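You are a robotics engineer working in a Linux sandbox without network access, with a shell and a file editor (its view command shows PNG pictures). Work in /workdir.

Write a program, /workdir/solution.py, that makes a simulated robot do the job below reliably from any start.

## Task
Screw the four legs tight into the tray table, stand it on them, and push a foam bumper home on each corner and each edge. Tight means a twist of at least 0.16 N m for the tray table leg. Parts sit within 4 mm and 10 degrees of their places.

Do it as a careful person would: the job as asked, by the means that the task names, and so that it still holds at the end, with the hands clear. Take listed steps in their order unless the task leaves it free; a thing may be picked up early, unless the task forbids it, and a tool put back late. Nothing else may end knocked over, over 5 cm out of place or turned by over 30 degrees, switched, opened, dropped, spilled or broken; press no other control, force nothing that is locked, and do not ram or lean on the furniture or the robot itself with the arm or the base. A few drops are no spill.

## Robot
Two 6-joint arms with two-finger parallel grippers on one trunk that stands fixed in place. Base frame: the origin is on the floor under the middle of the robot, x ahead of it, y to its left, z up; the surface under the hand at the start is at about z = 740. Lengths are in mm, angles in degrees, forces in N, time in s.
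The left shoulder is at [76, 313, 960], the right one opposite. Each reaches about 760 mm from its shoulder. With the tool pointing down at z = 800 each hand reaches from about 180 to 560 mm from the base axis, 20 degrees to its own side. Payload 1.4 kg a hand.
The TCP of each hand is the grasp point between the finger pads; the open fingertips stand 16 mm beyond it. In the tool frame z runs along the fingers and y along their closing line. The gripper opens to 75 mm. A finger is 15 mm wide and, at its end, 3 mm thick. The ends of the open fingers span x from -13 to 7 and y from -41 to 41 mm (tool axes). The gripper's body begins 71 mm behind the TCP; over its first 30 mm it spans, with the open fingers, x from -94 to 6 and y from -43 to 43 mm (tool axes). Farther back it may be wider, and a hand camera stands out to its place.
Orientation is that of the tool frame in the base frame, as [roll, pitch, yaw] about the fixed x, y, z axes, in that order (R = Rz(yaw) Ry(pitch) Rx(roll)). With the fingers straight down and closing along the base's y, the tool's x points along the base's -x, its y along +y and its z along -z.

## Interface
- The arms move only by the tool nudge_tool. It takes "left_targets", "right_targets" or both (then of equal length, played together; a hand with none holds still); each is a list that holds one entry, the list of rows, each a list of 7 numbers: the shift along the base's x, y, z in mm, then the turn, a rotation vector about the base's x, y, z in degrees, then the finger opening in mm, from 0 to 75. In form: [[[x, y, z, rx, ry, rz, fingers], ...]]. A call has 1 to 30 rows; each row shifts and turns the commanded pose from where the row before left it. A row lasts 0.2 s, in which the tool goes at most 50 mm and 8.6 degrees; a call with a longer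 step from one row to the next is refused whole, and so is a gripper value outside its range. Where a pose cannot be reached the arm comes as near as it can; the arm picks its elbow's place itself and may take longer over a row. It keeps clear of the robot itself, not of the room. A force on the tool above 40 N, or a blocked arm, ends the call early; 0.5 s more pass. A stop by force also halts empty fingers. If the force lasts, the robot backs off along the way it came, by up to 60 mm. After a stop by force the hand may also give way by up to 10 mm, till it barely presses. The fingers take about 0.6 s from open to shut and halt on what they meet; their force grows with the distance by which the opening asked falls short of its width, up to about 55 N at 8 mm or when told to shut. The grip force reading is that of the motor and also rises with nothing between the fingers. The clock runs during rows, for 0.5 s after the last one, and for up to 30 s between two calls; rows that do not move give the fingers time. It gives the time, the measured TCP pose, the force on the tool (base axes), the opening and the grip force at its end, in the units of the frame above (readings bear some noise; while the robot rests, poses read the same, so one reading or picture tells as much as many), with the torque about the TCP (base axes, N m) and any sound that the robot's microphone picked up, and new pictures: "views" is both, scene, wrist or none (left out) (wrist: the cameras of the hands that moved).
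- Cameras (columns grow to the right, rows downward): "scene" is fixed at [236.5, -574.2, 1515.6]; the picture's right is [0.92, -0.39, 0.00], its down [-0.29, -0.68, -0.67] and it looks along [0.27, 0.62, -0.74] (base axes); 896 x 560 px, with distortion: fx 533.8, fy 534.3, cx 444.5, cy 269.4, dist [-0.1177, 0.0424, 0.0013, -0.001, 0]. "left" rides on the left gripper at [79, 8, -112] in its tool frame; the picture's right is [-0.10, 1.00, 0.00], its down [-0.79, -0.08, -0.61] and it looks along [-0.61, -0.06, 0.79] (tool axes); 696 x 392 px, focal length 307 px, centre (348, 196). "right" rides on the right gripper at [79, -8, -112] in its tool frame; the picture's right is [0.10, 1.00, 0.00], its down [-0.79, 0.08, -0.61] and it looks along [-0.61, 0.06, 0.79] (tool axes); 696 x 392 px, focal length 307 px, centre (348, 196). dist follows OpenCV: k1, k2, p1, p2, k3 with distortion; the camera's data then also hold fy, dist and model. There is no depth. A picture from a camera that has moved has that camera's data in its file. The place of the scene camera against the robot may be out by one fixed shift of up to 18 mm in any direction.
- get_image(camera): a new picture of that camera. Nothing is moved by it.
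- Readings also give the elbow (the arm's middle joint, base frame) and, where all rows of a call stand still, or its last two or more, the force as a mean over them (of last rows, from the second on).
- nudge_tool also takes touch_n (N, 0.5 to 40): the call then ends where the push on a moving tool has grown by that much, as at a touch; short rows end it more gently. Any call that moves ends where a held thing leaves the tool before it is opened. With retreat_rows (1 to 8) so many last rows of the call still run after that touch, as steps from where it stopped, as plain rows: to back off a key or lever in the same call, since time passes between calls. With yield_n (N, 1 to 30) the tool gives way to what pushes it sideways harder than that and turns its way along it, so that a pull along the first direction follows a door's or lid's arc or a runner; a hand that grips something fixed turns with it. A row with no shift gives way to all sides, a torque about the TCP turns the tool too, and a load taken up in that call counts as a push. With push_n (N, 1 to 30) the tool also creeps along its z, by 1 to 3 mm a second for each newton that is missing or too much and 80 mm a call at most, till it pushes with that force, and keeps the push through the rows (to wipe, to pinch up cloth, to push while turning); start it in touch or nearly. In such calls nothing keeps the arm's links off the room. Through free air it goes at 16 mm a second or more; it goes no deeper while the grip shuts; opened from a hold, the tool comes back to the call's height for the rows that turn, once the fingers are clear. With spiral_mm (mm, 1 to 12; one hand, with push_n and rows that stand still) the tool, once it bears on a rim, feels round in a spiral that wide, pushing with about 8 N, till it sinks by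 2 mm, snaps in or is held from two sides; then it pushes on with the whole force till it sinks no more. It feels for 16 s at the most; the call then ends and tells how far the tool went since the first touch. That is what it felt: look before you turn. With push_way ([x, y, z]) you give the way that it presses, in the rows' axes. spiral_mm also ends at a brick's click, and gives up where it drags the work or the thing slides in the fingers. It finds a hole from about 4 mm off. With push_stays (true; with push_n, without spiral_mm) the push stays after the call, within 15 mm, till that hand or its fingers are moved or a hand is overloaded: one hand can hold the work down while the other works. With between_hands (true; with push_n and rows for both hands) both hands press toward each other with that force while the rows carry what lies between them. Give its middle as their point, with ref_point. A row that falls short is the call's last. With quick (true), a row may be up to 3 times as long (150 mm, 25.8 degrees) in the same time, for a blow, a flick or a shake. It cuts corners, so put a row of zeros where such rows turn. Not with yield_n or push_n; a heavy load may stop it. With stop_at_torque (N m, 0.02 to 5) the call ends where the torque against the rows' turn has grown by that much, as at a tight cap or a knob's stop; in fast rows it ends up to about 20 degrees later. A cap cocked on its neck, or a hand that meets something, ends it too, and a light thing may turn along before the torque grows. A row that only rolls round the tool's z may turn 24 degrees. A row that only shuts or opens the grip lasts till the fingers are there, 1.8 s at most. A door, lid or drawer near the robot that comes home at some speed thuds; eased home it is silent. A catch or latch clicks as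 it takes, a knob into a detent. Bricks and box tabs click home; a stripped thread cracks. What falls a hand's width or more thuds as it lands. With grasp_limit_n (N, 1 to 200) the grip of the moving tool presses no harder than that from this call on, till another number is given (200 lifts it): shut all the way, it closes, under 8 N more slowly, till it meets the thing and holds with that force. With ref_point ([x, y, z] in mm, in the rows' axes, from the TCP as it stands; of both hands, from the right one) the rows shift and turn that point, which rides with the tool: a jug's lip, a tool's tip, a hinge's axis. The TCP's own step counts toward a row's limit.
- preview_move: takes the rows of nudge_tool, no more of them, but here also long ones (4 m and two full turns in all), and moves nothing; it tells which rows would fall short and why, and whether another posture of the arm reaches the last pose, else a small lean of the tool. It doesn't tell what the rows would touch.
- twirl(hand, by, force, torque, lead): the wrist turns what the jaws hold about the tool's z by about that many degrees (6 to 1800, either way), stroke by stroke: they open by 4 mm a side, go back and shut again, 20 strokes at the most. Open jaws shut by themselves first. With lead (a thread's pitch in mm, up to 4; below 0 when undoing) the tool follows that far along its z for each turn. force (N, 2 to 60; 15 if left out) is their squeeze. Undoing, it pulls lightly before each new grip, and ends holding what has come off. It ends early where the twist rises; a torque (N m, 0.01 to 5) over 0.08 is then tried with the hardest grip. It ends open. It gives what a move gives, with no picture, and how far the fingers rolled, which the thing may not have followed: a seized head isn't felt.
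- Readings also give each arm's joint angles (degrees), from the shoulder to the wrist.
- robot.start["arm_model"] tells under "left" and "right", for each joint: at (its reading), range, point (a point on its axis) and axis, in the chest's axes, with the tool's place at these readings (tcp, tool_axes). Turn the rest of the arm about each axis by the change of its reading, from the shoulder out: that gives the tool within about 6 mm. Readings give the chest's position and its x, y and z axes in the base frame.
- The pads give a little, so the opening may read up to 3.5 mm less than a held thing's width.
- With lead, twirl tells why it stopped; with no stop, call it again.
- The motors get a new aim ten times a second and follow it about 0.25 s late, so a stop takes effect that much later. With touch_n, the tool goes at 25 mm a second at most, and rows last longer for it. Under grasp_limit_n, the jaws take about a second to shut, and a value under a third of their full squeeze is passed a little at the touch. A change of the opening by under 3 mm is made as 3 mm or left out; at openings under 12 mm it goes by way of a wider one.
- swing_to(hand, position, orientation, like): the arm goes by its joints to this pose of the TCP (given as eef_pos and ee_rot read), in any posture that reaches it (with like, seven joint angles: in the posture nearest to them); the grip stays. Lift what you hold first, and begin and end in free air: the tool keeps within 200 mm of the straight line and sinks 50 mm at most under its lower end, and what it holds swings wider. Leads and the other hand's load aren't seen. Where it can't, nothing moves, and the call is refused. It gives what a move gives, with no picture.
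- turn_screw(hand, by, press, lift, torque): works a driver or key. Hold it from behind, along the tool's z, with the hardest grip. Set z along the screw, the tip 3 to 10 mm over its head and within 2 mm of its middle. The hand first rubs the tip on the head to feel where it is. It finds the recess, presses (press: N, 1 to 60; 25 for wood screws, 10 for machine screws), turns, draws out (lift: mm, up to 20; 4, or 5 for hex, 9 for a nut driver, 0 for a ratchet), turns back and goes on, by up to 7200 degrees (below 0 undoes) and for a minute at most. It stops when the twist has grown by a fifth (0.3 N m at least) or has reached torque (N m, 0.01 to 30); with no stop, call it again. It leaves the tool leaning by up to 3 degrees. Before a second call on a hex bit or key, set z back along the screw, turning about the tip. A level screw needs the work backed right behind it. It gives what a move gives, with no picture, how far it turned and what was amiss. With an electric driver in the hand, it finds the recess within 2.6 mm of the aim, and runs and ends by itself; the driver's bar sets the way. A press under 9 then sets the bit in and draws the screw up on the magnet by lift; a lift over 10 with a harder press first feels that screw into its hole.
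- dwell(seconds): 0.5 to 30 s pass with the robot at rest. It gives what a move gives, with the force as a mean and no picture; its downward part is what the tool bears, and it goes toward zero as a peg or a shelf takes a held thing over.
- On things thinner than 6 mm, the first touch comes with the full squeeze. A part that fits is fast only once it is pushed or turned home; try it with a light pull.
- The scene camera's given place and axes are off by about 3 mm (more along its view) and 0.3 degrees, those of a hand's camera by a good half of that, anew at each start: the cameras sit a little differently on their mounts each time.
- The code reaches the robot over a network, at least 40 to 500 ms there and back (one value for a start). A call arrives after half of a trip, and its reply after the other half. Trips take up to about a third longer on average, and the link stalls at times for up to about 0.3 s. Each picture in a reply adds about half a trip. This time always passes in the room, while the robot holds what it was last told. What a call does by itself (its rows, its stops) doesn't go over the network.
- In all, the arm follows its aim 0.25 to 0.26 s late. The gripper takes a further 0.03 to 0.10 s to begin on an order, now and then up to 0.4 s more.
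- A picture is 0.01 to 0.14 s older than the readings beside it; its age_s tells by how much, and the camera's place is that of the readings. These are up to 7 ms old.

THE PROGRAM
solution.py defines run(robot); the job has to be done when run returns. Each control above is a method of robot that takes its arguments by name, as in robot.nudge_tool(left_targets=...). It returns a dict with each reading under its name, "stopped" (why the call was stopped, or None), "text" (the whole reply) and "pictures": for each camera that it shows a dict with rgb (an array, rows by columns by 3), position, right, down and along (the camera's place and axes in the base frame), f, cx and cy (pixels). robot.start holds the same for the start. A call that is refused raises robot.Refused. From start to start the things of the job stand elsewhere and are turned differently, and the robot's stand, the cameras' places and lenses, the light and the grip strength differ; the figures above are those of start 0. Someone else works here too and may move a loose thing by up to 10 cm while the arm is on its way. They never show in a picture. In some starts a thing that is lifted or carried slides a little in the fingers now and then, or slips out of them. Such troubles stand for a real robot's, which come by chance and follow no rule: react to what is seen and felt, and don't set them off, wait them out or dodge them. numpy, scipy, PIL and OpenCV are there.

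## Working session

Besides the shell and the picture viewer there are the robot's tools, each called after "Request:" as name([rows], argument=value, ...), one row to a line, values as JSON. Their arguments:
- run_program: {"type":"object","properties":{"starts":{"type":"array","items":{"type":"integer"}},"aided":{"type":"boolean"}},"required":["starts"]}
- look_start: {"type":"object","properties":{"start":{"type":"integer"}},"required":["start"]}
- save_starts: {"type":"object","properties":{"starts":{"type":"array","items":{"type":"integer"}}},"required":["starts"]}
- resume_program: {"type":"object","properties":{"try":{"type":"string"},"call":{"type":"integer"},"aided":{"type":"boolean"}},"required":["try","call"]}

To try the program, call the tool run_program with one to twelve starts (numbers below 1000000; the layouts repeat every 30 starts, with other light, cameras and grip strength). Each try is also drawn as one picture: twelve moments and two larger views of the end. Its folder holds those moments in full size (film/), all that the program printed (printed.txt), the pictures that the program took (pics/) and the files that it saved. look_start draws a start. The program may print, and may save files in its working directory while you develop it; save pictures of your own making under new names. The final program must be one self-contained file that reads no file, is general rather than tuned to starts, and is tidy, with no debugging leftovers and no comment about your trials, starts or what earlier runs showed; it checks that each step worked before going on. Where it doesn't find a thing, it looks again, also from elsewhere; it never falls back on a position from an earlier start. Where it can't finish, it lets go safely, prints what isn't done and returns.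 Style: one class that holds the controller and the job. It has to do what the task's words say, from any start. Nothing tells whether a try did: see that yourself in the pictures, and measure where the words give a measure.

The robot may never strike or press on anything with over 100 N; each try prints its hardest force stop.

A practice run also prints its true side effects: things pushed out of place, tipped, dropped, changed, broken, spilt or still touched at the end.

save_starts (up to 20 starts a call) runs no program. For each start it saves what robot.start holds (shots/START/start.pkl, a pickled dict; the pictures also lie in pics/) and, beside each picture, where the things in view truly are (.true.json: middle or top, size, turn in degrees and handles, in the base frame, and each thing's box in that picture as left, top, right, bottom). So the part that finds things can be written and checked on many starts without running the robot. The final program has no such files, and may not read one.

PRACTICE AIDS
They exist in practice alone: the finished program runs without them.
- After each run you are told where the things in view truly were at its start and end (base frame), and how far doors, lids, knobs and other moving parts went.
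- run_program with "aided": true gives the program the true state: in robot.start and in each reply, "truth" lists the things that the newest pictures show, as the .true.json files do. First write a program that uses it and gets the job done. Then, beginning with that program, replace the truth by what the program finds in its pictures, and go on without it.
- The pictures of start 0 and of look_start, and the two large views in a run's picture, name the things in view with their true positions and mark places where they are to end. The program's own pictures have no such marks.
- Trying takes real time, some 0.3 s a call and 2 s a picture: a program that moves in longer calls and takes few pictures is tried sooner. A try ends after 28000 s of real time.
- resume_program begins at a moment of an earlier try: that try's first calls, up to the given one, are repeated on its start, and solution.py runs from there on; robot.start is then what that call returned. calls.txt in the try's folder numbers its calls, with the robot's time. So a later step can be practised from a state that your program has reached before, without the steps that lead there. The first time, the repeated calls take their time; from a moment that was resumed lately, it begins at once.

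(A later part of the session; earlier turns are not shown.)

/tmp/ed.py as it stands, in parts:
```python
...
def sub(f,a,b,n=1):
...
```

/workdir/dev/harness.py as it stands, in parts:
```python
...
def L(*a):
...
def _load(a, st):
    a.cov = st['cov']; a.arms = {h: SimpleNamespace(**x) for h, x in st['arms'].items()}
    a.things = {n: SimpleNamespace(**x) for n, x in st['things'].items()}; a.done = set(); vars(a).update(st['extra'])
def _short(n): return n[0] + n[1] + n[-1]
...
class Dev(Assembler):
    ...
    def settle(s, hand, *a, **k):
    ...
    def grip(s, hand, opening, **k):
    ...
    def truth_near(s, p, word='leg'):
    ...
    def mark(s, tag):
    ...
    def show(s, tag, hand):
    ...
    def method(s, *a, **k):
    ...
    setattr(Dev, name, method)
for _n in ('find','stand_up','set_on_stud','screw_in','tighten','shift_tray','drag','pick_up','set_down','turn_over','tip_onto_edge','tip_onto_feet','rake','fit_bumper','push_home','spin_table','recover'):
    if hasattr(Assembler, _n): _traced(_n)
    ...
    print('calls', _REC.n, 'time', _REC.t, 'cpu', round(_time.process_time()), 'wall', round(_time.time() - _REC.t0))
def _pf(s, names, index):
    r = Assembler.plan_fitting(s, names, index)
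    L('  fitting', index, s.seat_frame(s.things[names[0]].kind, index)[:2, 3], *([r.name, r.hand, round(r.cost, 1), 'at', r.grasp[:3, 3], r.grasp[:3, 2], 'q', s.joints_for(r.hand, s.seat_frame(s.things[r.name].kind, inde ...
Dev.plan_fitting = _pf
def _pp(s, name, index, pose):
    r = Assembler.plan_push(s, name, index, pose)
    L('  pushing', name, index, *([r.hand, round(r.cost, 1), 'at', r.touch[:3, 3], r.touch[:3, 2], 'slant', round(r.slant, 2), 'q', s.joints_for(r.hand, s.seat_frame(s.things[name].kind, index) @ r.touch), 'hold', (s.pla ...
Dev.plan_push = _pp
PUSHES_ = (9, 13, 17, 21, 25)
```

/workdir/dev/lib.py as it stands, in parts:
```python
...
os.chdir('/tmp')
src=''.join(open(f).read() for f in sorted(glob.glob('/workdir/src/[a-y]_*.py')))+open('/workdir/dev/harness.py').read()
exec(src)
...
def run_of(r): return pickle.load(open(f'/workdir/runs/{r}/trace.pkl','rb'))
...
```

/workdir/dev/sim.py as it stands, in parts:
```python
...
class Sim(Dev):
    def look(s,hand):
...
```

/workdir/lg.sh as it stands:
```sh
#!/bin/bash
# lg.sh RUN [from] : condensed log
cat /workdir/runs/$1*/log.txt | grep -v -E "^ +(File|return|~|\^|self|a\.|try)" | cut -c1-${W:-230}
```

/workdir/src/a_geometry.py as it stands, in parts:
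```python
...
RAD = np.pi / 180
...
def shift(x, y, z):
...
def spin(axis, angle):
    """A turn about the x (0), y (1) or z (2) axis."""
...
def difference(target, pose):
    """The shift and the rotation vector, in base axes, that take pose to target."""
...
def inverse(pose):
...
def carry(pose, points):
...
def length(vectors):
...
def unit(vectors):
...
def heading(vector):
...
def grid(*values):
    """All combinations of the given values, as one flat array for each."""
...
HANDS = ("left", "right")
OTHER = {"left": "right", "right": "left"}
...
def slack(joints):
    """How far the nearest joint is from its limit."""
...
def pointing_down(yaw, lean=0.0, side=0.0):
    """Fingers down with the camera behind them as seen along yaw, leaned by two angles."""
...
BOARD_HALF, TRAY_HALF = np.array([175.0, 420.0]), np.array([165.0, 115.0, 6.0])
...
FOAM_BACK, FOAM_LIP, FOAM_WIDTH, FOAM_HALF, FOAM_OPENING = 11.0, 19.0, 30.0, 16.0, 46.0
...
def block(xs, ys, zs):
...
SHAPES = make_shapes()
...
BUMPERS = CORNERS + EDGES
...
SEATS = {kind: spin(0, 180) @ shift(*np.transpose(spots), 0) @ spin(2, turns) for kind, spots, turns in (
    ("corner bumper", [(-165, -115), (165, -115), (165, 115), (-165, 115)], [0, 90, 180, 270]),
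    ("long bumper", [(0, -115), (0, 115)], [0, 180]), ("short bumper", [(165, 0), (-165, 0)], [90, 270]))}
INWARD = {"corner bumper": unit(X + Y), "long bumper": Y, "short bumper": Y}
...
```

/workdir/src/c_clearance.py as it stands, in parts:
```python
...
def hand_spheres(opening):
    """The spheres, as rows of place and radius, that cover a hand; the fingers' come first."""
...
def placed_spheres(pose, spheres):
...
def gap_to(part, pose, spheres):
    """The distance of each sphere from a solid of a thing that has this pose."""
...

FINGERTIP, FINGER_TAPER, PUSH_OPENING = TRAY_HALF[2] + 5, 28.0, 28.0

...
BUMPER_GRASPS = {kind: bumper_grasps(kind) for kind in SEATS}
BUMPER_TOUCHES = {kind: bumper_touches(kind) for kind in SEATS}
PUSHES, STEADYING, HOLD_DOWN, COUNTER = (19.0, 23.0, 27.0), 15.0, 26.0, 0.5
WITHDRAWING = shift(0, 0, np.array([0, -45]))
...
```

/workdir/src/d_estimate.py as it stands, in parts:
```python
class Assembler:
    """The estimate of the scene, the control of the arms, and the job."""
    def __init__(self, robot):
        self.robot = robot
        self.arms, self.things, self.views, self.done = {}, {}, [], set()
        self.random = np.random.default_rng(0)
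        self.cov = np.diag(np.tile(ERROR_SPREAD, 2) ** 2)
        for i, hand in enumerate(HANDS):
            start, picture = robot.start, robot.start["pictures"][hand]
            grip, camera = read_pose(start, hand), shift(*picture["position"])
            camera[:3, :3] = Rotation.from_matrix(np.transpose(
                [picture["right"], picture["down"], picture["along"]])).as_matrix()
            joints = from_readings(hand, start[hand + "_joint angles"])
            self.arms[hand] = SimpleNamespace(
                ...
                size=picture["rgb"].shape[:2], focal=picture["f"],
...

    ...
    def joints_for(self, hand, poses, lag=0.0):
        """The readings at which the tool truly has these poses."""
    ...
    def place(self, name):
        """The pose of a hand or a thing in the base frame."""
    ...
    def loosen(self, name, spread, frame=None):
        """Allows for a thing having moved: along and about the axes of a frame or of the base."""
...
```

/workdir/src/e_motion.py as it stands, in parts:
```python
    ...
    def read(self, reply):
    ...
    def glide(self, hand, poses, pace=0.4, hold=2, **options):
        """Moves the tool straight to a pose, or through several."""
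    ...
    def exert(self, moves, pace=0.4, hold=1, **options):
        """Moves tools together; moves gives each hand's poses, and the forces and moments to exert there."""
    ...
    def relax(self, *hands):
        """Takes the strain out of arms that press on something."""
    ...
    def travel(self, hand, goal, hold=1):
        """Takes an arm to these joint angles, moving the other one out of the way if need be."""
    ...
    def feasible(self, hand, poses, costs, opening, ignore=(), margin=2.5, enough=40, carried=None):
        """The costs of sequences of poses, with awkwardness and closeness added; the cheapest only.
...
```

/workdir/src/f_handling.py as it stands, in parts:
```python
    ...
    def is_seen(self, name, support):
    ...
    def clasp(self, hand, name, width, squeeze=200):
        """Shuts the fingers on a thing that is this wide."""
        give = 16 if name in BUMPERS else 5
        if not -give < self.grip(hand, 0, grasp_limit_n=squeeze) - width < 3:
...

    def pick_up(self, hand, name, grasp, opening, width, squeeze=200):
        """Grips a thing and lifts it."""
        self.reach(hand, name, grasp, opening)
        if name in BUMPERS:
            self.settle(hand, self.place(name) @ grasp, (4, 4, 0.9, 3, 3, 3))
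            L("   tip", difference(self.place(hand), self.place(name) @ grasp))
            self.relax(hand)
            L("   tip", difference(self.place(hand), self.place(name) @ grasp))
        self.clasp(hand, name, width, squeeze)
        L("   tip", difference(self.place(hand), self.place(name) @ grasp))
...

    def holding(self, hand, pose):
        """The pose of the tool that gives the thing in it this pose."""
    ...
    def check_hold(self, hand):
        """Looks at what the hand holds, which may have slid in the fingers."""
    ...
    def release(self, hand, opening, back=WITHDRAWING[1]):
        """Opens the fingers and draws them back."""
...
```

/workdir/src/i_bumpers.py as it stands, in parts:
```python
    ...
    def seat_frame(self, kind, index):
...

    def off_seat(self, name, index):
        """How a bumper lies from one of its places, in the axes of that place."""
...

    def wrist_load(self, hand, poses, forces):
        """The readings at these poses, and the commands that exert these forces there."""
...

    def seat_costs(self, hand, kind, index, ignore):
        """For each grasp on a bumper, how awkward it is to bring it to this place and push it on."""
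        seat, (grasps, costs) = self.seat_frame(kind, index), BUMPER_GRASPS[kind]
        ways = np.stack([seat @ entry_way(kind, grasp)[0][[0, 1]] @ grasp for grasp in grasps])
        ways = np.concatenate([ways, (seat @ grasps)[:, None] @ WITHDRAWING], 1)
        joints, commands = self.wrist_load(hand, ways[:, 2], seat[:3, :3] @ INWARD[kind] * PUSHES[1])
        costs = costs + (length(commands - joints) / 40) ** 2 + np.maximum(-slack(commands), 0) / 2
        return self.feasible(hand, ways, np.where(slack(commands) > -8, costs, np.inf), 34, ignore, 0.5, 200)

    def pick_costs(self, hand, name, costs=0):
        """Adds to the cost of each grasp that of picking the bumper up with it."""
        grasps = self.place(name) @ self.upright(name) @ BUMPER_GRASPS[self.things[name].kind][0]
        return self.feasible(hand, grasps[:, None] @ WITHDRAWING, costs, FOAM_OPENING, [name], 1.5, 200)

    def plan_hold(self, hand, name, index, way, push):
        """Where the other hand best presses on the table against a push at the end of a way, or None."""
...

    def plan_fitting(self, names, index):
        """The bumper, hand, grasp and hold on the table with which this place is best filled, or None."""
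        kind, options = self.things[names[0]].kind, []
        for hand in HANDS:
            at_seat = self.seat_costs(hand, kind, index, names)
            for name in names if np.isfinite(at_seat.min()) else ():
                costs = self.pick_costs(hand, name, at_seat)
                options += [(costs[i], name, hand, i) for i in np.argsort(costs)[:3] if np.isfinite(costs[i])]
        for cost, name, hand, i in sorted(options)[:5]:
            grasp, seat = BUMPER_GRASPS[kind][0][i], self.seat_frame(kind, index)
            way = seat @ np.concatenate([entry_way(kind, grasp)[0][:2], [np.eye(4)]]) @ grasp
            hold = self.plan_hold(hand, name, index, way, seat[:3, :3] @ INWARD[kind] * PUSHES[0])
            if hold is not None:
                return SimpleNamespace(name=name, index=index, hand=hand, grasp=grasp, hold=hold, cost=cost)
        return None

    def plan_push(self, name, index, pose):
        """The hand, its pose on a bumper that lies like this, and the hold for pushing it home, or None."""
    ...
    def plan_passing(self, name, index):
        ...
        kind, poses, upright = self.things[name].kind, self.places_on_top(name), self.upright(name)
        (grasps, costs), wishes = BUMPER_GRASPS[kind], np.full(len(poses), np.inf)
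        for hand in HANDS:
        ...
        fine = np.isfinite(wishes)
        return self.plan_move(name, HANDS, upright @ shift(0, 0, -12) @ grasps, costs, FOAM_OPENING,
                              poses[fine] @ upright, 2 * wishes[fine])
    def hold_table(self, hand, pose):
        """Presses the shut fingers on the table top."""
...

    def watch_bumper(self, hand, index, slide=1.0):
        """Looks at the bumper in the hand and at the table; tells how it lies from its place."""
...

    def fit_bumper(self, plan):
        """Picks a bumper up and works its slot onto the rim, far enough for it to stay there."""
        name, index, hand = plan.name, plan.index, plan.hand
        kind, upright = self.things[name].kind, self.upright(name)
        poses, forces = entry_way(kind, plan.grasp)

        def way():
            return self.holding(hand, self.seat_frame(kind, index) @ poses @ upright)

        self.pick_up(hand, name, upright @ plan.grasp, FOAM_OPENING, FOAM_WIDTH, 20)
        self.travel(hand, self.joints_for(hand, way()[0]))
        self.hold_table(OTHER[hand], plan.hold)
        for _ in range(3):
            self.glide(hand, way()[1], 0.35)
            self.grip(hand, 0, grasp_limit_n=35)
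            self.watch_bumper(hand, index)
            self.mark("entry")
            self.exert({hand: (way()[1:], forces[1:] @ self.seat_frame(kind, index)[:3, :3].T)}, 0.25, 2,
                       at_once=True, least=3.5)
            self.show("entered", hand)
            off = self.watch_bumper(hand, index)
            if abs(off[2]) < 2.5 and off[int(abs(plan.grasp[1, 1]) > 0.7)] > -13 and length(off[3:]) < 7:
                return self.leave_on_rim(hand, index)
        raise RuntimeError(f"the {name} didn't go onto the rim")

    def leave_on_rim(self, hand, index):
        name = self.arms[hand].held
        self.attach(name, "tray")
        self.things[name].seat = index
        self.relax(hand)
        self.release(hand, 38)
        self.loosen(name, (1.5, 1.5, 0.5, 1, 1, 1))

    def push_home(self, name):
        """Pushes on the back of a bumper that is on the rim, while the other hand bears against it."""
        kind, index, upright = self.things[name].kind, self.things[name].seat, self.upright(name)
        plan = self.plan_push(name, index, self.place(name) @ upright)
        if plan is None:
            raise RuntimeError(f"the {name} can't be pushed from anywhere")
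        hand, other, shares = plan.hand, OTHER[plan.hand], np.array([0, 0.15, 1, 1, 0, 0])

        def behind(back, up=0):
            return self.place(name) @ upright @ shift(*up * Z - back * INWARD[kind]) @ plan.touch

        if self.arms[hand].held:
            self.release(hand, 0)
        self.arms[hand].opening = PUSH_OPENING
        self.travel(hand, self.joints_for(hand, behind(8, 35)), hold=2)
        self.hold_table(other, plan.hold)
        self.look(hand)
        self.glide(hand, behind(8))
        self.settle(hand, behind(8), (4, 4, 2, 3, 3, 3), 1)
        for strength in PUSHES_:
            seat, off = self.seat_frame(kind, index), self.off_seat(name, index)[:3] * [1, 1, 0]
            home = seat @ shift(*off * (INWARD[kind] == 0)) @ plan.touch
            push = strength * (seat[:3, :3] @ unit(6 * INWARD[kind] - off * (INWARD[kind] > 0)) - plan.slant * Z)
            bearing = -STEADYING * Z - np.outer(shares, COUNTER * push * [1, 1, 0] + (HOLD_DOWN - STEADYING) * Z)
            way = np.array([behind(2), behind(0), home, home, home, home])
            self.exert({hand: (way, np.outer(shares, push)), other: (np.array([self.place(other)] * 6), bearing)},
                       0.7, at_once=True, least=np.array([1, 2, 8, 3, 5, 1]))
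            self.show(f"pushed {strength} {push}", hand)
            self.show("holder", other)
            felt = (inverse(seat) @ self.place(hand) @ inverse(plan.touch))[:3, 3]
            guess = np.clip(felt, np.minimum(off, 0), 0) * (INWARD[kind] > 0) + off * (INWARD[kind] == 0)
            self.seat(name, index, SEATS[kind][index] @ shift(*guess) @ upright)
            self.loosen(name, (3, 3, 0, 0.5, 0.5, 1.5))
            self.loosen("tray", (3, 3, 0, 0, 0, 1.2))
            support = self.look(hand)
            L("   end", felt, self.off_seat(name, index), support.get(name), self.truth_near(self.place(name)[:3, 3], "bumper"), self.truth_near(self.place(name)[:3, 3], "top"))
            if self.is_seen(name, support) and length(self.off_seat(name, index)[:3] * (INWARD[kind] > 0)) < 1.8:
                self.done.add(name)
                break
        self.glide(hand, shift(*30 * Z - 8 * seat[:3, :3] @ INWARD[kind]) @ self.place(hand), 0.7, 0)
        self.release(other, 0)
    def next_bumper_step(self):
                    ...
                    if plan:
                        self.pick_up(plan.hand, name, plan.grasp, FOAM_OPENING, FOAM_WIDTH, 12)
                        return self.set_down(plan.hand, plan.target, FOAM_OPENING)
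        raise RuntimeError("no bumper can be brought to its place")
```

Request:
resume_program(try="037_start22", call=264, aided=true)

```text
start 22: the program ran to its end; ended at 922 s after 24 calls; force stops 0; side effects: tray top is still touched; tray bumper3 is still touched; picture: runs/038_start22/film.png
truly, at the start (base frame, mm): tray table top middle [360.0, 10.0, 760.0], turned -90.0 degrees; tray table leg middle [498.0, 287.0, 761.0], turned 95.0 degrees; tray table leg middle [468.0, 377.0, 761.0], turned -96.0 degrees; tray table leg middle [446.0, 215.0, 811.0], turned 16.0 degrees; tray table leg middle [507.0, 191.0, 762.0], turned -177.0 degrees; corner bumper middle [321.0, 244.0, 762.0], turned 45.0 degrees; corner bumper middle [321.0, 344.0, 762.0], turned 45.0 degrees; corner bumper middle [231.0, 244.0, 762.0], turned 45.0 degrees; corner bumper middle [231.0, 344.0, 762.0], turned 45.0 degrees; long edge bumper middle [360.0, -211.0, 762.0], turned 0.0 degrees; short edge bumper middle [280.0, -336.0, 762.0], turned 0.0 degrees; long edge bumper middle [360.0, -273.0, 762.0], turned 0.0 degrees; short edge bumper middle [440.0, -336.0, 762.0], turned 0.0 degrees; work board middle [360.0, 10.0, 743.0], turned -90.0 degrees; tray table leaflet middle [710.0, 101.0, 873.0], turned -87.0 degrees
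truly, at the end (base frame, mm): tray table top middle [391.0, -13.0, 876.0], turned -90.0 degrees; tray table leg middle [457.0, 104.0, 811.0], turned -72.0 degrees; tray table leg middle [458.0, -130.0, 811.0], turned -69.0 degrees; tray table leg middle [323.0, 104.0, 811.0], turned 106.0 degrees; tray table leg middle [324.0, -130.0, 811.0], turned -52.0 degrees; corner bumper middle [492.0, 140.0, 884.0], turned 135.0 degrees; corner bumper middle [321.0, 344.0, 762.0], turned 45.0 degrees; corner bumper middle [193.0, -224.0, 770.0], turned 142.0 degrees; corner bumper middle [231.0, 344.0, 762.0], turned 45.0 degrees; long edge bumper middle [360.0, -242.0, 762.0], turned 0.0 degrees; short edge bumper middle [280.0, -335.0, 762.0], turned 0.0 degrees; long edge bumper middle [360.0, -273.0, 762.0], turned 0.0 degrees; short edge bumper middle [440.0, -335.0, 762.0], turned 0.0 degrees; work board middle [360.0, 10.0, 743.0], turned -90.0 degrees; tray table leaflet middle [710.0, 101.0, 873.0], turned -87.0 degrees
File "solution.py", line 2420, in method
    try: return getattr(Assembler, name)(s, *a, **k)
                ~~~~~~~~~~~~~~~~~~~~~~~~^^^^^^^^^^^^
  File "solution.py", line 2254, in fit_bumper
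    self.glide(hand, way()[1], 0.35)
    ~~~~~~~~~~^^^^^^^^^^^^^^^^^^^^^^
  File "solution.py", line 1283, in glide
    self.drive({hand: self.joint_path(hand, poses)}, pace, hold, **options)
    ~~~~~~~~~~^^^^^^^^^^^^^^^^^^^^^^^^^^^^^^^^^^^^^^^^^^^^^^^^^^^^^^^^^^^^^
  File "solution.py", line 1252, in drive
    raise RuntimeError(f"a move was stopped: {stopped}")
RuntimeError: a move was stopped: stopped in row 12 (right hand): the held thing left the tool; the commanded pose is now the measured one

calls 288 time 921.9 cpu 6 wall 84
```

```bash
cd /workdir; ./lg.sh 038 | grep -v -E "MARK|settle|grip|   tip" | head -90
```

```text
[266 859]   pushing corner bumper 1 1 left 2.0 at [-7.3 -7.3  6.4] [-0.1  0.1 -1. ] slant 0.0 q [-11.6  41.3  67.8  58.    5.6 -56.3] hold [415.8  32.4 905.6]
[268 864]   look left innov 2.7 0.73 
[271 874] pushed 9 [-8.4 -3.3  0.2] left p [512.  170.9 886.2] q [-11.   43.7  64.2  60.7   5.3 -56. ] lag [ 0.1 -2.1 -0.7 -1.1 -0.7  0.2] F [0.0, 0.3, -1.3] [-0.05, 0.04, 0.05] w 27.7
[271 874] holder right p [415.8  31.6 905.3] q [ 34.3  24.2 101.8  16.7 -13.   51.5] lag [ 0.4  3.9  3.   9.9  4.6 -2. ] F [-0.4, -1.2, 11.3] [0.16, -0.02, 0.0] w 0.0
[272 875]   look left innov 0.5 0.17 
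[272 875]    end [ 0.6 -3.2 -3.4] [ 0.7 -0.2 -0.8 -0.7  0.5  0.1] namespace(pixels=np.float64(533.6988889360255), share=np.float64(0.9999999999999998), worst=np.float64(0.9999999999999994)) ([492.0, 140.0, 884.0], 135.0, 90) ([391
[274 880]   fitting 0 [ 509.7 -167.9] None
[274 880]   fitting 3 [ 279.8 -171.9] corner bumper 3 right 2.8 at [28.7  4.  27.4] [ 0.6  0.  -0.8] q [ 35.  -17.5 137.6  27.3  20.8  32.1] hold [409.  -50.5 904.9] [-35.8  49.6  55.1  56.5  34.9  -7.5]
[277 891]   look right innov 1.3 0.21 
[287 921] STOPPED stopped in row 12 (right hand): the held thing left the tool; the commanded pose is now the measured one
[288 922] FAILED fit_bumper a move was stopped: stopped in row 12 (right hand): the held thing left the tool; the commanded pose is now the measured one
[288 922] Traceback (most recent call last):
    raise RuntimeError(f"a move was stopped: {stopped}")
RuntimeError: a move was stopped: stopped in row 12 (right hand): the held thing left the tool; the commanded pose is now the measured one
```

```bash
cd /workdir; ./lg.sh 038 | sed -n '14,30p'; cat > dev/tr.py <<'E'
"""tr.py RUN n0 n1 word: per call widths, forces and true places"""
exec(open('/workdir/dev/lib.py').read())
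d=run_of(sys.argv[1]);last={}
for c in d['calls']:
    T=[(t['name'][:2],[int(x) for x in t['centre']],int(t['yaw']),t['tilt']) for t in c.get('truth') or [] if isinstance(t,dict) and sys.argv[4] in t['name']]
    new=[t for t in T if (t[0],*t[1]) not in last]
    for t in T: last[(t[0],*t[1])]=1
    if int(sys.argv[2])<=c['n']<=int(sys.argv[3]):
        k=c['call'][1];hs=[h for h in HANDS if h+'_targets' in k] or [k.get('hand')]
        print(c['n'],round(c['time']),c['call'][0][:5],*[f"{h[0]} {len(k.get(h+'_targets',[[]])[0])} p{np.array(c[h+'_eef_pos']).round()} w{c[h+'_grip_width']} f{c[h+'_finger_force']} F{np.array(c[h+'_ft_force']).round()}" for h in hs],k.get('grasp_limit_n',''),*new)
E
python3 dev/tr.py 038_start22 276 288 bumper
```

```text
[274 880] MARK pick_up right corner bumper 3 20
[277 891]   look right innov 1.3 0.21 
[278 894]   settle right 0.71 calls 0
[278 894]    tip [ 1.7 -2.8 -0.4 -0.1  0.2 -0.3]
[279 895]    tip [ 1.5 -2.8 -0.6 -0.1  0.1 -0.3]
[280 897]   grip right 0 -> 24.5 12.3
[280 897]    tip [ 0.9 -2.5 -0.6 -0.1  0.2 -0.2]
[287 921] STOPPED stopped in row 12 (right hand): the held thing left the tool; the commanded pose is now the measured one
[288 922] FAILED fit_bumper a move was stopped: stopped in row 12 (right hand): the held thing left the tool; the commanded pose is now the measured one
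[288 922] Traceback (most recent call last):
    raise RuntimeError(f"a move was stopped: {stopped}")
RuntimeError: a move was stopped: stopped in row 12 (right hand): the held thing left the tool; the commanded pose is now the measured one

[288 922] MARK end
276 890 nudge r 23 p[234. 241. 838.] w45.7 f0.1 F[-1. -4.  1.] 
277 891 nudge r 1 p[234. 241. 838.] w45.7 f0.2 F[-1. -4.  0.] 
278 894 nudge r 7 p[232. 268. 803.] w45.7 f0.2 F[-2. -4.  0.] 
279 895 nudge r 2 p[233. 268. 803.] w45.7 f0.1 F[-0. -0.  0.] 
280 897 nudge r 1 p[233. 268. 803.] w24.5 f12.3 F[ 0.  1. -0.] 20 ('co', [232, 244, 763], 42, 91)
281 899 nudge r 6 p[236. 266. 834.] w16.9 f15.3 F[-0.  0. -1.]  ('co', [232, 243, 792], 42, 92)
282 905 nudge r 15 p[ 306.  112. 1095.] w16.2 f16.2 F[0. 2. 0.]  ('co', [289, 129, 1065], -10, 134)
283 909 nudge r 16 p[ 255. -226.  967.] w16.2 f15.8 F[1. 2. 2.]  ('co', [240, -218, 935], -48, 93)
284 910 swing l 0 p[ 231.  419. 1053.] w27.7 f0.1 F[ 1. -0.  0.] 
285 914 nudge l 14 p[416. -52. 948.] w0.0 f23.5 F[-3.  2. -2.] 
286 917 nudge l 12 p[404. -70. 910.] w0.0 f24.3 F[ 2.  0. 18.]  ('co', [240, -219, 935], -47, 93)
287 921 nudge r 12 p[ 282. -196.  924.] w0.0 f29.3 F[ 0. -0.  0.]  ('co', [193, -224, 770], 141, 126) ('lo', [360, -242, 762], 0, 160) ('lo', [360, -273, 762], 0, 94)
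288 922 swing r 0 p[ 282. -196.  924.] w0.0 f29.5 F[-0.  1.  1.] 
```

```bash
cd /workdir; sed -i 's/FINGERTIP, FINGER_TAPER, PUSH_OPENING = TRAY_HALF\[2\] + 5,/FINGERTIP, FINGER_TAPER, PUSH_OPENING = TRAY_HALF[2] + 4.2,/' src/c_clearance.py; sed -i 's/FOAM_OPENING, FOAM_WIDTH, 20)/FOAM_OPENING, FOAM_WIDTH, 5)/' src/i_bumpers.py; python3 build.py m_b4 038_start22 274
```

```text
2460 lines
```

Request:
resume_program(try="038_start22", call=274, aided=true)

```text
start 22: the program ran to its end; ended at 900 s after 7 calls; force stops 0; side effects: none; picture: runs/039_start22/film.png
truly, at the start (base frame, mm): tray table top middle [360.0, 10.0, 760.0], turned -90.0 degrees; tray table leg middle [498.0, 287.0, 761.0], turned 95.0 degrees; tray table leg middle [468.0, 377.0, 761.0], turned -96.0 degrees; tray table leg middle [446.0, 215.0, 811.0], turned 16.0 degrees; tray table leg middle [507.0, 191.0, 762.0], turned -177.0 degrees; corner bumper middle [321.0, 244.0, 762.0], turned 45.0 degrees; corner bumper middle [321.0, 344.0, 762.0], turned 45.0 degrees; corner bumper middle [231.0, 244.0, 762.0], turned 45.0 degrees; corner bumper middle [231.0, 344.0, 762.0], turned 45.0 degrees; long edge bumper middle [360.0, -211.0, 762.0], turned 0.0 degrees; short edge bumper middle [280.0, -336.0, 762.0], turned 0.0 degrees; long edge bumper middle [360.0, -273.0, 762.0], turned 0.0 degrees; short edge bumper middle [440.0, -336.0, 762.0], turned 0.0 degrees; work board middle [360.0, 10.0, 743.0], turned -90.0 degrees; tray table leaflet middle [710.0, 101.0, 873.0], turned -87.0 degrees
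truly, at the end (base frame, mm): tray table top middle [391.0, -13.0, 876.0], turned -90.0 degrees; tray table leg middle [323.0, 104.0, 811.0], turned 106.0 degrees; corner bumper middle [492.0, 140.0, 884.0], turned 135.0 degrees; corner bumper middle [321.0, 344.0, 762.0], turned 45.0 degrees; corner bumper middle [231.0, 245.0, 762.0], turned 41.0 degrees; corner bumper middle [231.0, 344.0, 762.0], turned 45.0 degrees; long edge bumper middle [360.0, -210.0, 762.0], turned 0.0 degrees; short edge bumper middle [280.0, -335.0, 762.0], turned 0.0 degrees; long edge bumper middle [360.0, -272.0, 762.0], turned 0.0 degrees; work board middle [360.0, 10.0, 743.0], turned -90.0 degrees
)
                ~~~~~~~~~~~~~~~~~~~~~~~~^^^^^^^^^^^^
  File "solution.py", line 2250, in fit_bumper
    self.pick_up(hand, name, upright @ plan.grasp, FOAM_OPENING, FOAM_WIDTH, 5)
    ~~~~~~~~~~~~^^^^^^^^^^^^^^^^^^^^^^^^^^^^^^^^^^^^^^^^^^^^^^^^^^^^^^^^^^^^^^^
  File "solution.py", line 2420, in method
    try: return getattr(Assembler, name)(s, *a, **k)
                ~~~~~~~~~~~~~~~~~~~~~~~~^^^^^^^^^^^^
  File "solution.py", line 1634, in pick_up
    self.clasp(hand, name, width, squeeze)
    ~~~~~~~~~~^^^^^^^^^^^^^^^^^^^^^^^^^^^^
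  File "solution.py", line 1623, in clasp
    raise RuntimeError(f"the {hand} hand missed the {name}")
RuntimeError: the right hand missed the corner bumper 3

calls 281 time 900.3 cpu 3 wall 18
```

```bash
cd /workdir; ./lg.sh 039 | grep -v -E "MARK|settle|grip|   tip|holder" | head -70; python3 dev/tr.py 039_start22 276 290 bumper
```

```text
[274 0]   fitting 0 [ 509.7 -167.9] None
[274 0]   fitting 3 [ 279.8 -171.9] corner bumper 3 right 2.9 at [28.7  4.  26.6] [ 0.6  0.  -0.8] q [ 35.  -17.5 137.8  27.1  20.8  32.1] hold [419.5 -15.7 903.3] [-28.6  47.3  64.3  53.9  40.5 -25.7]
[277 890]   look right innov 0.8 0.18 
[281 900] FAILED pick_up the right hand missed the corner bumper 3
[281 900] FAILED fit_bumper the right hand missed the corner bumper 3
[281 900] Traceback (most recent call last):
    raise RuntimeError(f"the {hand} hand missed the {name}")
RuntimeError: the right hand missed the corner bumper 3

276 889 nudge r 19 p[235. 240. 837.] w45.7 f0.1 F[-0. -0.  2.] 
277 890 nudge r 1 p[235. 240. 837.] w45.7 f0.1 F[0. 0. 2.] 
278 893 nudge r 7 p[232. 269. 803.] w45.7 f0.1 F[-0. -5.  0.] 
279 894 nudge r 2 p[234. 268. 805.] w45.7 f0.0 F[ 1. -1.  0.] 
280 898 nudge r 1 p[233. 273. 810.] w0.0 f43.1 F[1. 0. 0.] 5 ('co', [232, 246, 762], 39, 90)
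281 900 nudge r 5 p[235. 245. 840.] w50.0 f0.1 F[ 0.  3. -1.]  ('co', [231, 245, 762], 41, 90)
```

```bash
cd /workdir; cp -r src dev/src_1; cat > /tmp/e1.py <<'E'
exec(open('/workdir/dev/ed.py').read())
p='/workdir/src/c_clearance.py';s=open(p).read()
i=s.index('FINGERTIP, FINGER_TAPER');j=s.index('PUSHES, STEADYING')
s=s[:i]+'''FINGER_TAPER = 28.0
PUSH_OPENING = {"corner bumper": 28.0, "long bumper": 0.0, "short bumper": 0.0}


def tip_height(poses, opening):
    """The height at which the fingertips end."""
    spheres = placed_spheres(poses, hand_spheres(opening))
    return (spheres[..., 2] - spheres[..., 3]).min(-1)


def gap_to_kind(kind, poses, opening):
    """The distance of a hand at these poses from a thing of this kind that lies at the origin."""
    spheres = placed_spheres(poses, hand_spheres(opening))
    return np.min([gap_to(part, np.eye(4), spheres) for part in SHAPES[kind].solids], (0, 2))


def mirrored(poses, mirror):
    return mirror @ poses @ mirror


def bumper_grasps(kind):
    """Grasps across an upright bumper with their costs, and for each the way that brings it onto the rim.

    Tilted, the part of the slot that is farthest from the fingers slides down the rim till its upper
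    lip lands on the top, and is then pressed on.  The held part stays out, so that there is room for
    the inner finger.  The ways and their forces are in the frame of the bumper's place.
    """
    is_corner, half = kind == "corner bumper", SHAPES[kind].solids[0].half[0]
    spots = [37] if is_corner else (-45, -25, -5) if half > 100 else (-45, -33)
    along, lean, roll = grid(spots, np.arange(-60, 61, 7.5), (0, 180))
    grasps = shift(along, 4, 0) @ pointing_down(0, lean) @ spin(2, roll)
    grasps = grasps @ shift(0, 0, (tip_height(grasps, FOAM_OPENING) + 10) / np.cos(lean * RAD))
    swap = np.eye(4)[[1, 0, 2, 3]]
    if is_corner:
        grasps, lip, yaw = swap @ grasps @ np.diag([1, -1, 1, 1]), shift(40, FOAM_LIP, TRAY_HALF[2]), 0 * along
        aside, mirror = yaw - 29, swap
    else:
        lip, yaw = shift(half, FOAM_LIP, TRAY_HALF[2]), np.arcsin(26 / (half - along - 14)) / RAD
        aside, mirror = 3 - FOAM_WIDTH * np.sin(yaw * RAD), np.diag([-1, 1, 1, 1])
    out, up, tilt, inward, down = np.transpose([(55, 45, 0, 0, 0), (29, 5, 9, 0, 0), (17, 5, 9, 1.5, 0),
                                                (16, -1, 9, 2, 3.5), (11, 0, 3, 4, 3), (2, 0, 0, 5, 1)])
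    ways = shift(aside[:, None], -out, up) @ lip @ spin(2, yaw[:, None]) @ spin(0, -tilt) @ inverse(lip)
    forces = np.c_[0 * inward, inward, -down]
    entries = [SimpleNamespace(poses=flip @ ways[i] @ flip, forces=forces @ flip[:3, :3], lip=(flip @ lip)[:3, 3],
                               grasp=flip @ grasps[i] @ np.diag([1, np.linalg.det(flip), 1, 1]),
                               cost=(lean[i] / 50) ** 2 + (not is_corner) * (half - along[i]) / 100)
               for flip in (np.eye(4), mirror) for i in np.flatnonzero(gap_to_kind(kind, grasps, 38) > 0)]
    return SimpleNamespace(**{key: np.array([vars(entry)[key] for entry in entries]) for key in vars(entries[0])})


def bumper_touches(kind):
    """Poses in which the fingers' edges touch an upright bumper's back, how they overhang it, and their costs."""
    opening = PUSH_OPENING[kind]
    turn, lean, side, roll = grid([0] if opening else (-25, 0, 25), np.arange(-37.5, 61, 7.5),
                                  np.arange(-24, 25, 8), (0, 180))
    overhang = np.where(roll, 0, FINGER_TAPER) - lean
    poses = pointing_down(heading(INWARD[kind]) + turn, lean, side) @ spin(2, roll)
    tips = np.interp(overhang, (-10, 15), (-3, -10)) - opening / 2 * np.abs(poses[:, 2, 1])
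    poses = shift(0, 0, tips - tip_height(poses, opening)) @ shift(*-70 * INWARD[kind]) @ poses
    for _ in range(12):
        poses = shift(*np.outer(INWARD[kind], gap_to_kind(kind, poses, opening))) @ poses
    costs = (np.maximum(overhang, 0) / 20) ** 2 + (side / (16 if opening else 30)) ** 2 + (turn / 35) ** 2
    return poses[overhang < 40], overhang[overhang < 40], costs[overhang < 40]


ENTRIES = {kind: bumper_grasps(kind) for kind in SEATS}
TOUCHES = {kind: bumper_touches(kind) for kind in SEATS}
'''+s[j:]
s=s.replace('PUSHES, STEADYING, HOLD_DOWN, COUNTER = (19.0, 23.0, 27.0)','PUSHES, STEADYING, HOLD_DOWN, COUNTER = (16.0, 21.0, 26.0)').replace('''def mirrored(poses, mirror):
    return mirror @ poses @ mirror


''','')
open(p,'w').write(s)
sub('src/f_handling.py','''        if name in BUMPERS:
            self.settle(hand, self.place(name) @ grasp, (4, 4, 0.9, 3, 3, 3))
            L("   tip", difference(self.place(hand), self.place(name) @ grasp))
            self.relax(hand)
            L("   tip", difference(self.place(hand), self.place(name) @ grasp))
''','')
sub('src/f_handling.py','''        L("   tip", difference(self.place(hand), self.place(name) @ grasp))
''','')
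sub('src/f_handling.py','give = 16 if name in BUMPERS else 5','give = 18 if name in BUMPERS else 5')
F='src/i_bumpers.py'
method(F,'seat_costs','''
    def seat_costs(self, hand, kind, index, ignore):
        """For each grasp on a bumper, how awkward it is to bring it onto the rim at this place."""
        entries = ENTRIES[kind]
        ways = self.seat_frame(kind, index) @ entries.poses[:, [0, 1, -1]] @ entries.grasp[:, None]
        ways = np.concatenate([ways, ways[:, -1:] @ WITHDRAWING[1]], 1)
        return self.feasible(hand, ways, entries.cost, 34, ignore, 0.3, 200)
''')
sub(F,'BUMPER_GRASPS[self.things[name].kind][0]','ENTRIES[self.things[name].kind].grasp')
sub(F,'def plan_hold(self, hand, name, index, way, push):','def plan_hold(self, hand, name, way, push):')
method(F,'plan_fitting','''
    def plan_fitting(self, names, index):
        """The bumper, hand, entry and hold on the table with which this place is best filled, or None."""
        kind, options = self.things[names[0]].kind, []
        for hand in HANDS:
            at_seat = self.seat_costs(hand, kind, index, names)
            for name in names if np.isfinite(at_seat.min()) else ():
                costs = self.pick_costs(hand, name, at_seat)
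                options += [(costs[i], name, hand, i) for i in np.argsort(costs)[:3] if np.isfinite(costs[i])]
        for cost, name, hand, i in sorted(options)[:5]:
            entry = SimpleNamespace(**{key: values[i] for key, values in vars(ENTRIES[kind]).items()})
            way = self.seat_frame(kind, index) @ entry.poses[[0, 1, -1]] @ entry.grasp
            push = self.plan_push(name, index, entry.poses[-1], [hand], way)
            if push:
                return SimpleNamespace(name=name, index=index, hand=hand, entry=entry, hold=push.hold, cost=cost)
        return None
''')
method(F,'plan_push','''
    def plan_push(self, name, index, lying, hands=HANDS, earlier=np.zeros((0, 4, 4))):
        """The hand, its pose on a bumper that lies like this from its place, and the hold; or None.

        An edge bumper that lies askew is pushed where its lips meet the rim, so that neither end swings out.
        """
        kind, options = self.things[name].kind, []
        seat, (touches, overhangs, costs) = self.seat_frame(kind, index), TOUCHES[kind]
        if kind != "corner bumper" and abs(lying[1, 0]) > 0.02:
            limit = SHAPES[kind].solids[0].half[0] / 3
            touches = shift(np.clip((-15 - lying[1, 3]) / lying[1, 0], -limit, limit), 0, 0) @ touches
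        slants = np.tan(np.maximum(overhangs - 12, 0) * RAD)
        pushes = PUSHES[1] * (seat[:3, :3] @ INWARD[kind] - np.outer(slants, Z))
        ways = seat @ np.stack([lying @ shift(*up * Z - 8 * INWARD[kind]) @ touches for up in (35, 0)] + [touches], 1)
        for hand in hands:
            joints, commands = self.wrist_load(hand, ways[:, -1], pushes)
            totals = costs + (length(commands - joints) / 25) ** 2 + np.maximum(-slack(commands), 0) / 2
            totals = self.feasible(hand, ways, np.where(slack(commands) > -8, totals, np.inf),
                                   PUSH_OPENING[kind], [name]) + 2 * bool(self.arms[hand].held)
            options += [(totals[i], hand, i) for i in np.argsort(totals)[:4] if np.isfinite(totals[i])]
        for cost, hand, i in sorted(options):
            hold = self.plan_hold(hand, name, np.concatenate([earlier, ways[i]]), pushes[i])
            if hold is not None:
                return SimpleNamespace(hand=hand, touch=touches[i], slant=slants[i], hold=hold, cost=cost)
        return None
''')
sub(F,'(grasps, costs), wishes = BUMPER_GRASPS[kind], np.full(len(poses), np.inf)','grasps, wishes = ENTRIES[kind].grasp, np.full(len(poses), np.inf)')
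sub(F,'upright @ shift(0, 0, -12) @ grasps, costs, FOAM_OPENING','upright @ grasps, ENTRIES[kind].cost, FOAM_OPENING')
method(F,'watch_bumper','''
    def lying(self, name, index):
        """A bumper's upright pose in the frame of one of its places."""
        return inverse(self.seat_frame(self.things[name].kind, index)) @ self.place(name) @ self.upright(name)

    def watch_bumper(self, hand, index):
        """Looks at the bumper in the hand and at the table; tells how it lies from its place."""
        name = self.arms[hand].held
        self.loosen(name, (1, 0.5, 1, 1, 1.5, 1), self.place(hand))
        self.loosen("tray", (1, 1, 0, 0, 0, 0.4))
        self.check_hold(hand)
        L("   off", difference(self.lying(name, index), np.eye(4)), self.arms[hand].width, self.truth_near(self.place(name)[:3, 3], "bumper"), self.truth_near(self.place(name)[:3, 3], "top"))
        return self.lying(name, index)
''')
method(F,'off_seat','')
method(F,'fit_bumper','''
    def fit_bumper(self, plan):
        """Picks a bumper up and works its slot onto the rim, far enough for it to stay there."""
        name, index, hand, entry = plan.name, plan.index, plan.hand, plan.entry
        kind, upright = self.things[name].kind, self.upright(name)

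        def way():
            return self.holding(hand, self.seat_frame(kind, index) @ entry.poses @ upright)

        self.pick_up(hand, name, upright @ entry.grasp, FOAM_OPENING, FOAM_WIDTH, 12)
        self.travel(hand, self.joints_for(hand, way()[0]))
        self.hold_table(OTHER[hand], plan.hold)
        for _ in range(3):
            self.glide(hand, way()[1], 0.35)
            self.grip(hand, 0, grasp_limit_n=45)
            self.watch_bumper(hand, index)
            self.mark("entry")
            seat, tools = self.seat_frame(kind, index), way()[1:]
            forces = entry.forces[1:] @ seat[:3, :3].T
            levers = carry(seat @ entry.poses[1:], entry.lip[None])[:, 0] - tools[:, :3, 3]
            self.exert({hand: (tools, forces, np.cross(levers, forces) / 1000)}, 0.25, 2, at_once=True, least=3.5)
            self.show("entered", hand)
            lying = self.watch_bumper(hand, index)
            miss = carry(lying, entry.lip[None])[0] - carry(entry.poses[-1], entry.lip[None])[0]
            L("   miss", miss)
            if miss @ unit(entry.forces[2]) > -9 and abs(miss[2]) < 3:
                return self.leave_on_rim(hand, index)
        raise RuntimeError(f"the {name} didn't go onto the rim")
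''')
sub(F,'self.release(hand, 38)','self.release(hand, 35)')
method(F,'push_home','''
    def push_home(self, name):
        """Pushes on the back of a bumper that is on the rim, while the other hand bears against it."""
        thing, upright = self.things[name], self.upright(name)
        kind, index, inward = thing.kind, thing.seat, INWARD[thing.kind]
        plan = self.plan_push(name, index, self.lying(name, index))
        if plan is None:
            raise RuntimeError(f"the {name} can't be pushed from anywhere")
        hand, other, shares = plan.hand, OTHER[plan.hand], np.array([0, 0.15, 1, 1, 0, 0])

        def behind(back, up=0):
            return self.place(name) @ upright @ shift(*up * Z - back * inward) @ plan.touch

        if self.arms[hand].held:
            self.release(hand, 0)
        self.arms[hand].opening = PUSH_OPENING[kind]
        self.travel(hand, self.joints_for(hand, behind(8, 35)), hold=2)
        self.hold_table(other, plan.hold)
        support = self.look(hand)
        L("   start", difference(self.lying(name, index), np.eye(4)), support.get(name), self.truth_near(self.place(name)[:3, 3], "bumper"))
        self.glide(hand, behind(8))
        self.settle(hand, behind(8), (4, 4, 2.5, 3, 3, 3), 1)
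        seat, off = self.seat_frame(kind, index), self.lying(name, index)[:3, 3]
        home, strength = seat @ plan.touch, PUSHES[min(self.pushes[name], 2)]
        self.pushes[name] += 1
        push = strength * (seat[:3, :3] @ unit(12 * inward - off * (inward > 0)) - plan.slant * Z)
        bearing = -STEADYING * Z - np.outer(shares, COUNTER * push * [1, 1, 0] + (HOLD_DOWN - STEADYING) * Z)
        self.exert({hand: (np.array([behind(2), behind(0), home, home, home, home]), np.outer(shares, push)),
                    other: (np.array([self.place(other)] * 6), bearing)},
                   0.7, at_once=True, least=np.array([1, 2, 9, 3, 5, 1]))
        self.show(f"pushed {strength} {push}", hand)
        felt = (inverse(seat) @ self.place(hand) @ inverse(plan.touch))[:3, 3]
        self.seat(name, index, SEATS[kind][index] @ shift(*np.clip(felt, -20, 0) * (inward > 0)) @ upright)
        self.loosen(name, (3, 3, 0, 0.5, 0.5, 1.5))
        self.loosen("tray", (3, 3, 0, 0, 0, 1.2))
        support = self.look(hand)
        L("   end", felt, difference(self.lying(name, index), np.eye(4)), support.get(name), self.truth_near(self.place(name)[:3, 3], "bumper"), self.truth_near(self.place(name)[:3, 3], "top"))
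        if self.is_seen(name, support) and self.is_home(name):
            self.done.add(name)
        self.glide(hand, shift(*30 * Z - 8 * seat[:3, :3] @ inward) @ self.place(hand), 0.7, 0)
        if name in self.done:
            self.release(other, 0)

    def is_home(self, name):
        """Whether both ends of each of a bumper's slots lie down on the rim."""
        kind, lying = self.things[name].kind, self.lying(name, self.things[name].seat)
        ends = block((-1, 1), [0], [0]) * SHAPES[kind].solids[0].half[0]
        return ((carry(lying, ends) - ends)[:, INWARD[kind] > 0]).min() > -2.2
''')
sub(F,'FOAM_OPENING, FOAM_WIDTH, 12)\n                        return','FOAM_OPENING, FOAM_WIDTH, 10)\n                        return')
sub('src/d_estimate.py','''        self.random = np''','''        self.pushes = dict.fromkeys(BUMPERS, 0)
        self.random = np''')
p='/workdir/dev/harness.py';s=open(p).read();s=s[:s.index('def _pf(')]+'''def _pf(s, names, index):
    r = Assembler.plan_fitting(s, names, index); seat = s.seat_frame(s.things[names[0]].kind, index)
    L('  fitting', index, seat[:2, 3], *([r.name, r.hand, round(r.cost, 1), 'at', r.entry.grasp[:3, 3], r.entry.grasp[:3, 2], 'q', s.joints_for(r.hand, seat @ r.entry.poses[-1] @ r.entry.grasp).round(), 'hold', (s.place('tray') @ r.hold)[:3, 3].round()] if r else [None])); return r
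Dev.plan_fitting = _pf
def _pp(s, name, index, pose, *a):
    r = Assembler.plan_push(s, name, index, pose, *a)
    if not a or not r: L('  pushing', name, index, *([r.hand, round(r.cost, 1), 'at', r.touch[:3, 3], r.touch[:3, 2], 'slant', round(r.slant, 2), 'q', s.joints_for(r.hand, s.seat_frame(s.things[name].kind, index) @ r.touch).round(), 'hold', (s.place('tray') @ r.hold)[:3, 3].round()] if r else [None]))
    return r
Dev.plan_push = _pp
'''
s=s.replace("a.done = set(); vars(a)","a.done = set(); a.pushes = dict.fromkeys(BUMPERS, 0); vars(a)")
open(p,'w').write(s)
E
python3 /tmp/e1.py; time python3 dev/sim.py m_b4 025_start22:247 -v | grep -E "pushing|fitting|plan|==|Error|FAIL|line" | cut -c1-250
```

```text
  fitting 0 [ 506.7 -170.9] corner bumper 3 right 3.8 at [33.1  4.   6.7] [ 0.5  0.  -0.9] q [ 13.  49.  56.  67. -28. -72.] hold [374. -21. 906.]
  pushing corner bumper 3 0 right 2.0 at [-6.5 -6.5  8.4] [ 0.  -0.2 -1. ] slant 0.0 q [11. 40. 69. 59.  3. 58.] hold [375. -22. 907.]
  fitting 1 [502.5 159.1] corner bumper 1 left 2.0 at [37.8  4.   6.3] [-0.1  0.  -1. ] q [-17.  34.  78.  54.  -1. -16.] hold [384.   5. 904.]
  pushing corner bumper 1 1 left 1.7 at [-5.9 -5.9  8.4] [-0.1 -0.1 -1. ] slant 0.0 q [-16.  44.  61.  65.  -6. -60.] hold [385.   6. 905.]
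  fitting 3 [ 276.7 -173.8] None
  fitting 2 [272.6 156.2] corner bumper 4 left 1.9 at [37.   4.   5.6] [ 0.  0. -1.] q [-54.   6. 117.  51.   1.  36.] hold [413.  -5. 904.]
  pushing corner bumper 4 2 left 0.8 at [76.9 76.9 40.7] [ 0.6  0.6 -0.5] slant 0.0 q [-37. -16. 149. -20.   7.   4.] hold [413.  -4. 905.]
  fitting 3 [ 276.7 -173.8] None
  plan corner bumper 2 left 4.2 slant 15 at [35.2  4.   6.7] to [315.4 -90.2 907.8] [0. 0. 1.]
  fitting 3 [ 276.7 -173.8] corner bumper 2 right 1.9 at [37.   4.   5.6] [ 0.  0. -1.] q [ 18.  11. 113.  56.   1.  21.] hold [405.  17. 904.]
  pushing corner bumper 2 3 right 0.9 at [76.9 76.9 40.7] [ 0.6  0.6 -0.5] slant 0.0 q [ 29. -16. 149. -14. -13.  -5.] hold [405.  16. 905.]
  fitting 0 [504.6  -5.9] None
  fitting 1 [274.6  -8.8] None
  plan long bumper 1 None
  plan long bumper 2 None
  plan long bumper 1 right 7.2 slant 173 at [ 4.2  4.  -5.7] to [379.3 -25.4 907.5] [-0. -0. -1.]
  fitting 0 [504.6  -5.9] None
  fitting 1 [274.6  -8.8] long bumper 1 left 2.7 at [-5.8  4.   6.3] [ 0.1  0.  -1. ] q [-63.  22.  95.  49.   2.  13.] hold [389. -89. 905.]
  pushing long bumper 1 1 left 1.2 at [ 37.7 -26.7  19.3] [ 0.   0.7 -0.7] slant 0.0 q [-87.  25. 108.  38. -45.  94.] hold [389. -89. 906.]
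  fitting 0 [504.6  -5.9] None
  plan long bumper 2 None
  fitting 1 [ 391.7 -172.3] short bumper 1 right 2.4 at [33.   4.   5.6] [-0.  0. -1.] q [12. 32. 83. 64.  2. 32.] hold [378.  17. 906.]
  pushing short bumper 1 1 right 1.2 at [-18.7 112.3  41.3] [ 0.1  0.9 -0.5] slant 0.0 q [ 22.   3. 129.   5. -47. -41.] hold [371.  59. 905.]
  fitting 0 [504.6  -5.9] None
  plan long bumper 2 None
  fitting 0 [387.5 157.6] None
  plan short bumper 2 right 6.2 slant 7 at [-32.2   4.    6.3] to [384.8 -41.1 907.5] [0. 0. 1.]
  fitting 0 [504.6  -5.9] None
  plan long bumper 2 None
  fitting 0 [387.6 157.7] short bumper 2 left 2.5 at [33.8  4.   6.3] [-0.1  0.  -1. ] q [-23.  12. 110.  45.   0.  -5.] hold [420. -27. 906.]
  pushing short bumper 2 0 left 1.1 at [-19.1 -26.7  19.3] [ 0.   0.7 -0.7] slant 0.0 q [  5.  22. 114.  42.  46. -83.] hold [420. -26. 906.]
  fitting 0 [504.6  -5.9] None
  plan long bumper 2 None
  File "/workdir/dev/sim.py", line 42, in <module>
  File "<string>", line 6, in main
  File "<string>", line 2341, in next_bumper_step
RuntimeError: no bumper can be brought to its place
== 025_start22:247 calls 200 pics 38 t 466 cpu 21
real	0m21.724s
user	0m21.225s
sys	0m2.591s
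```

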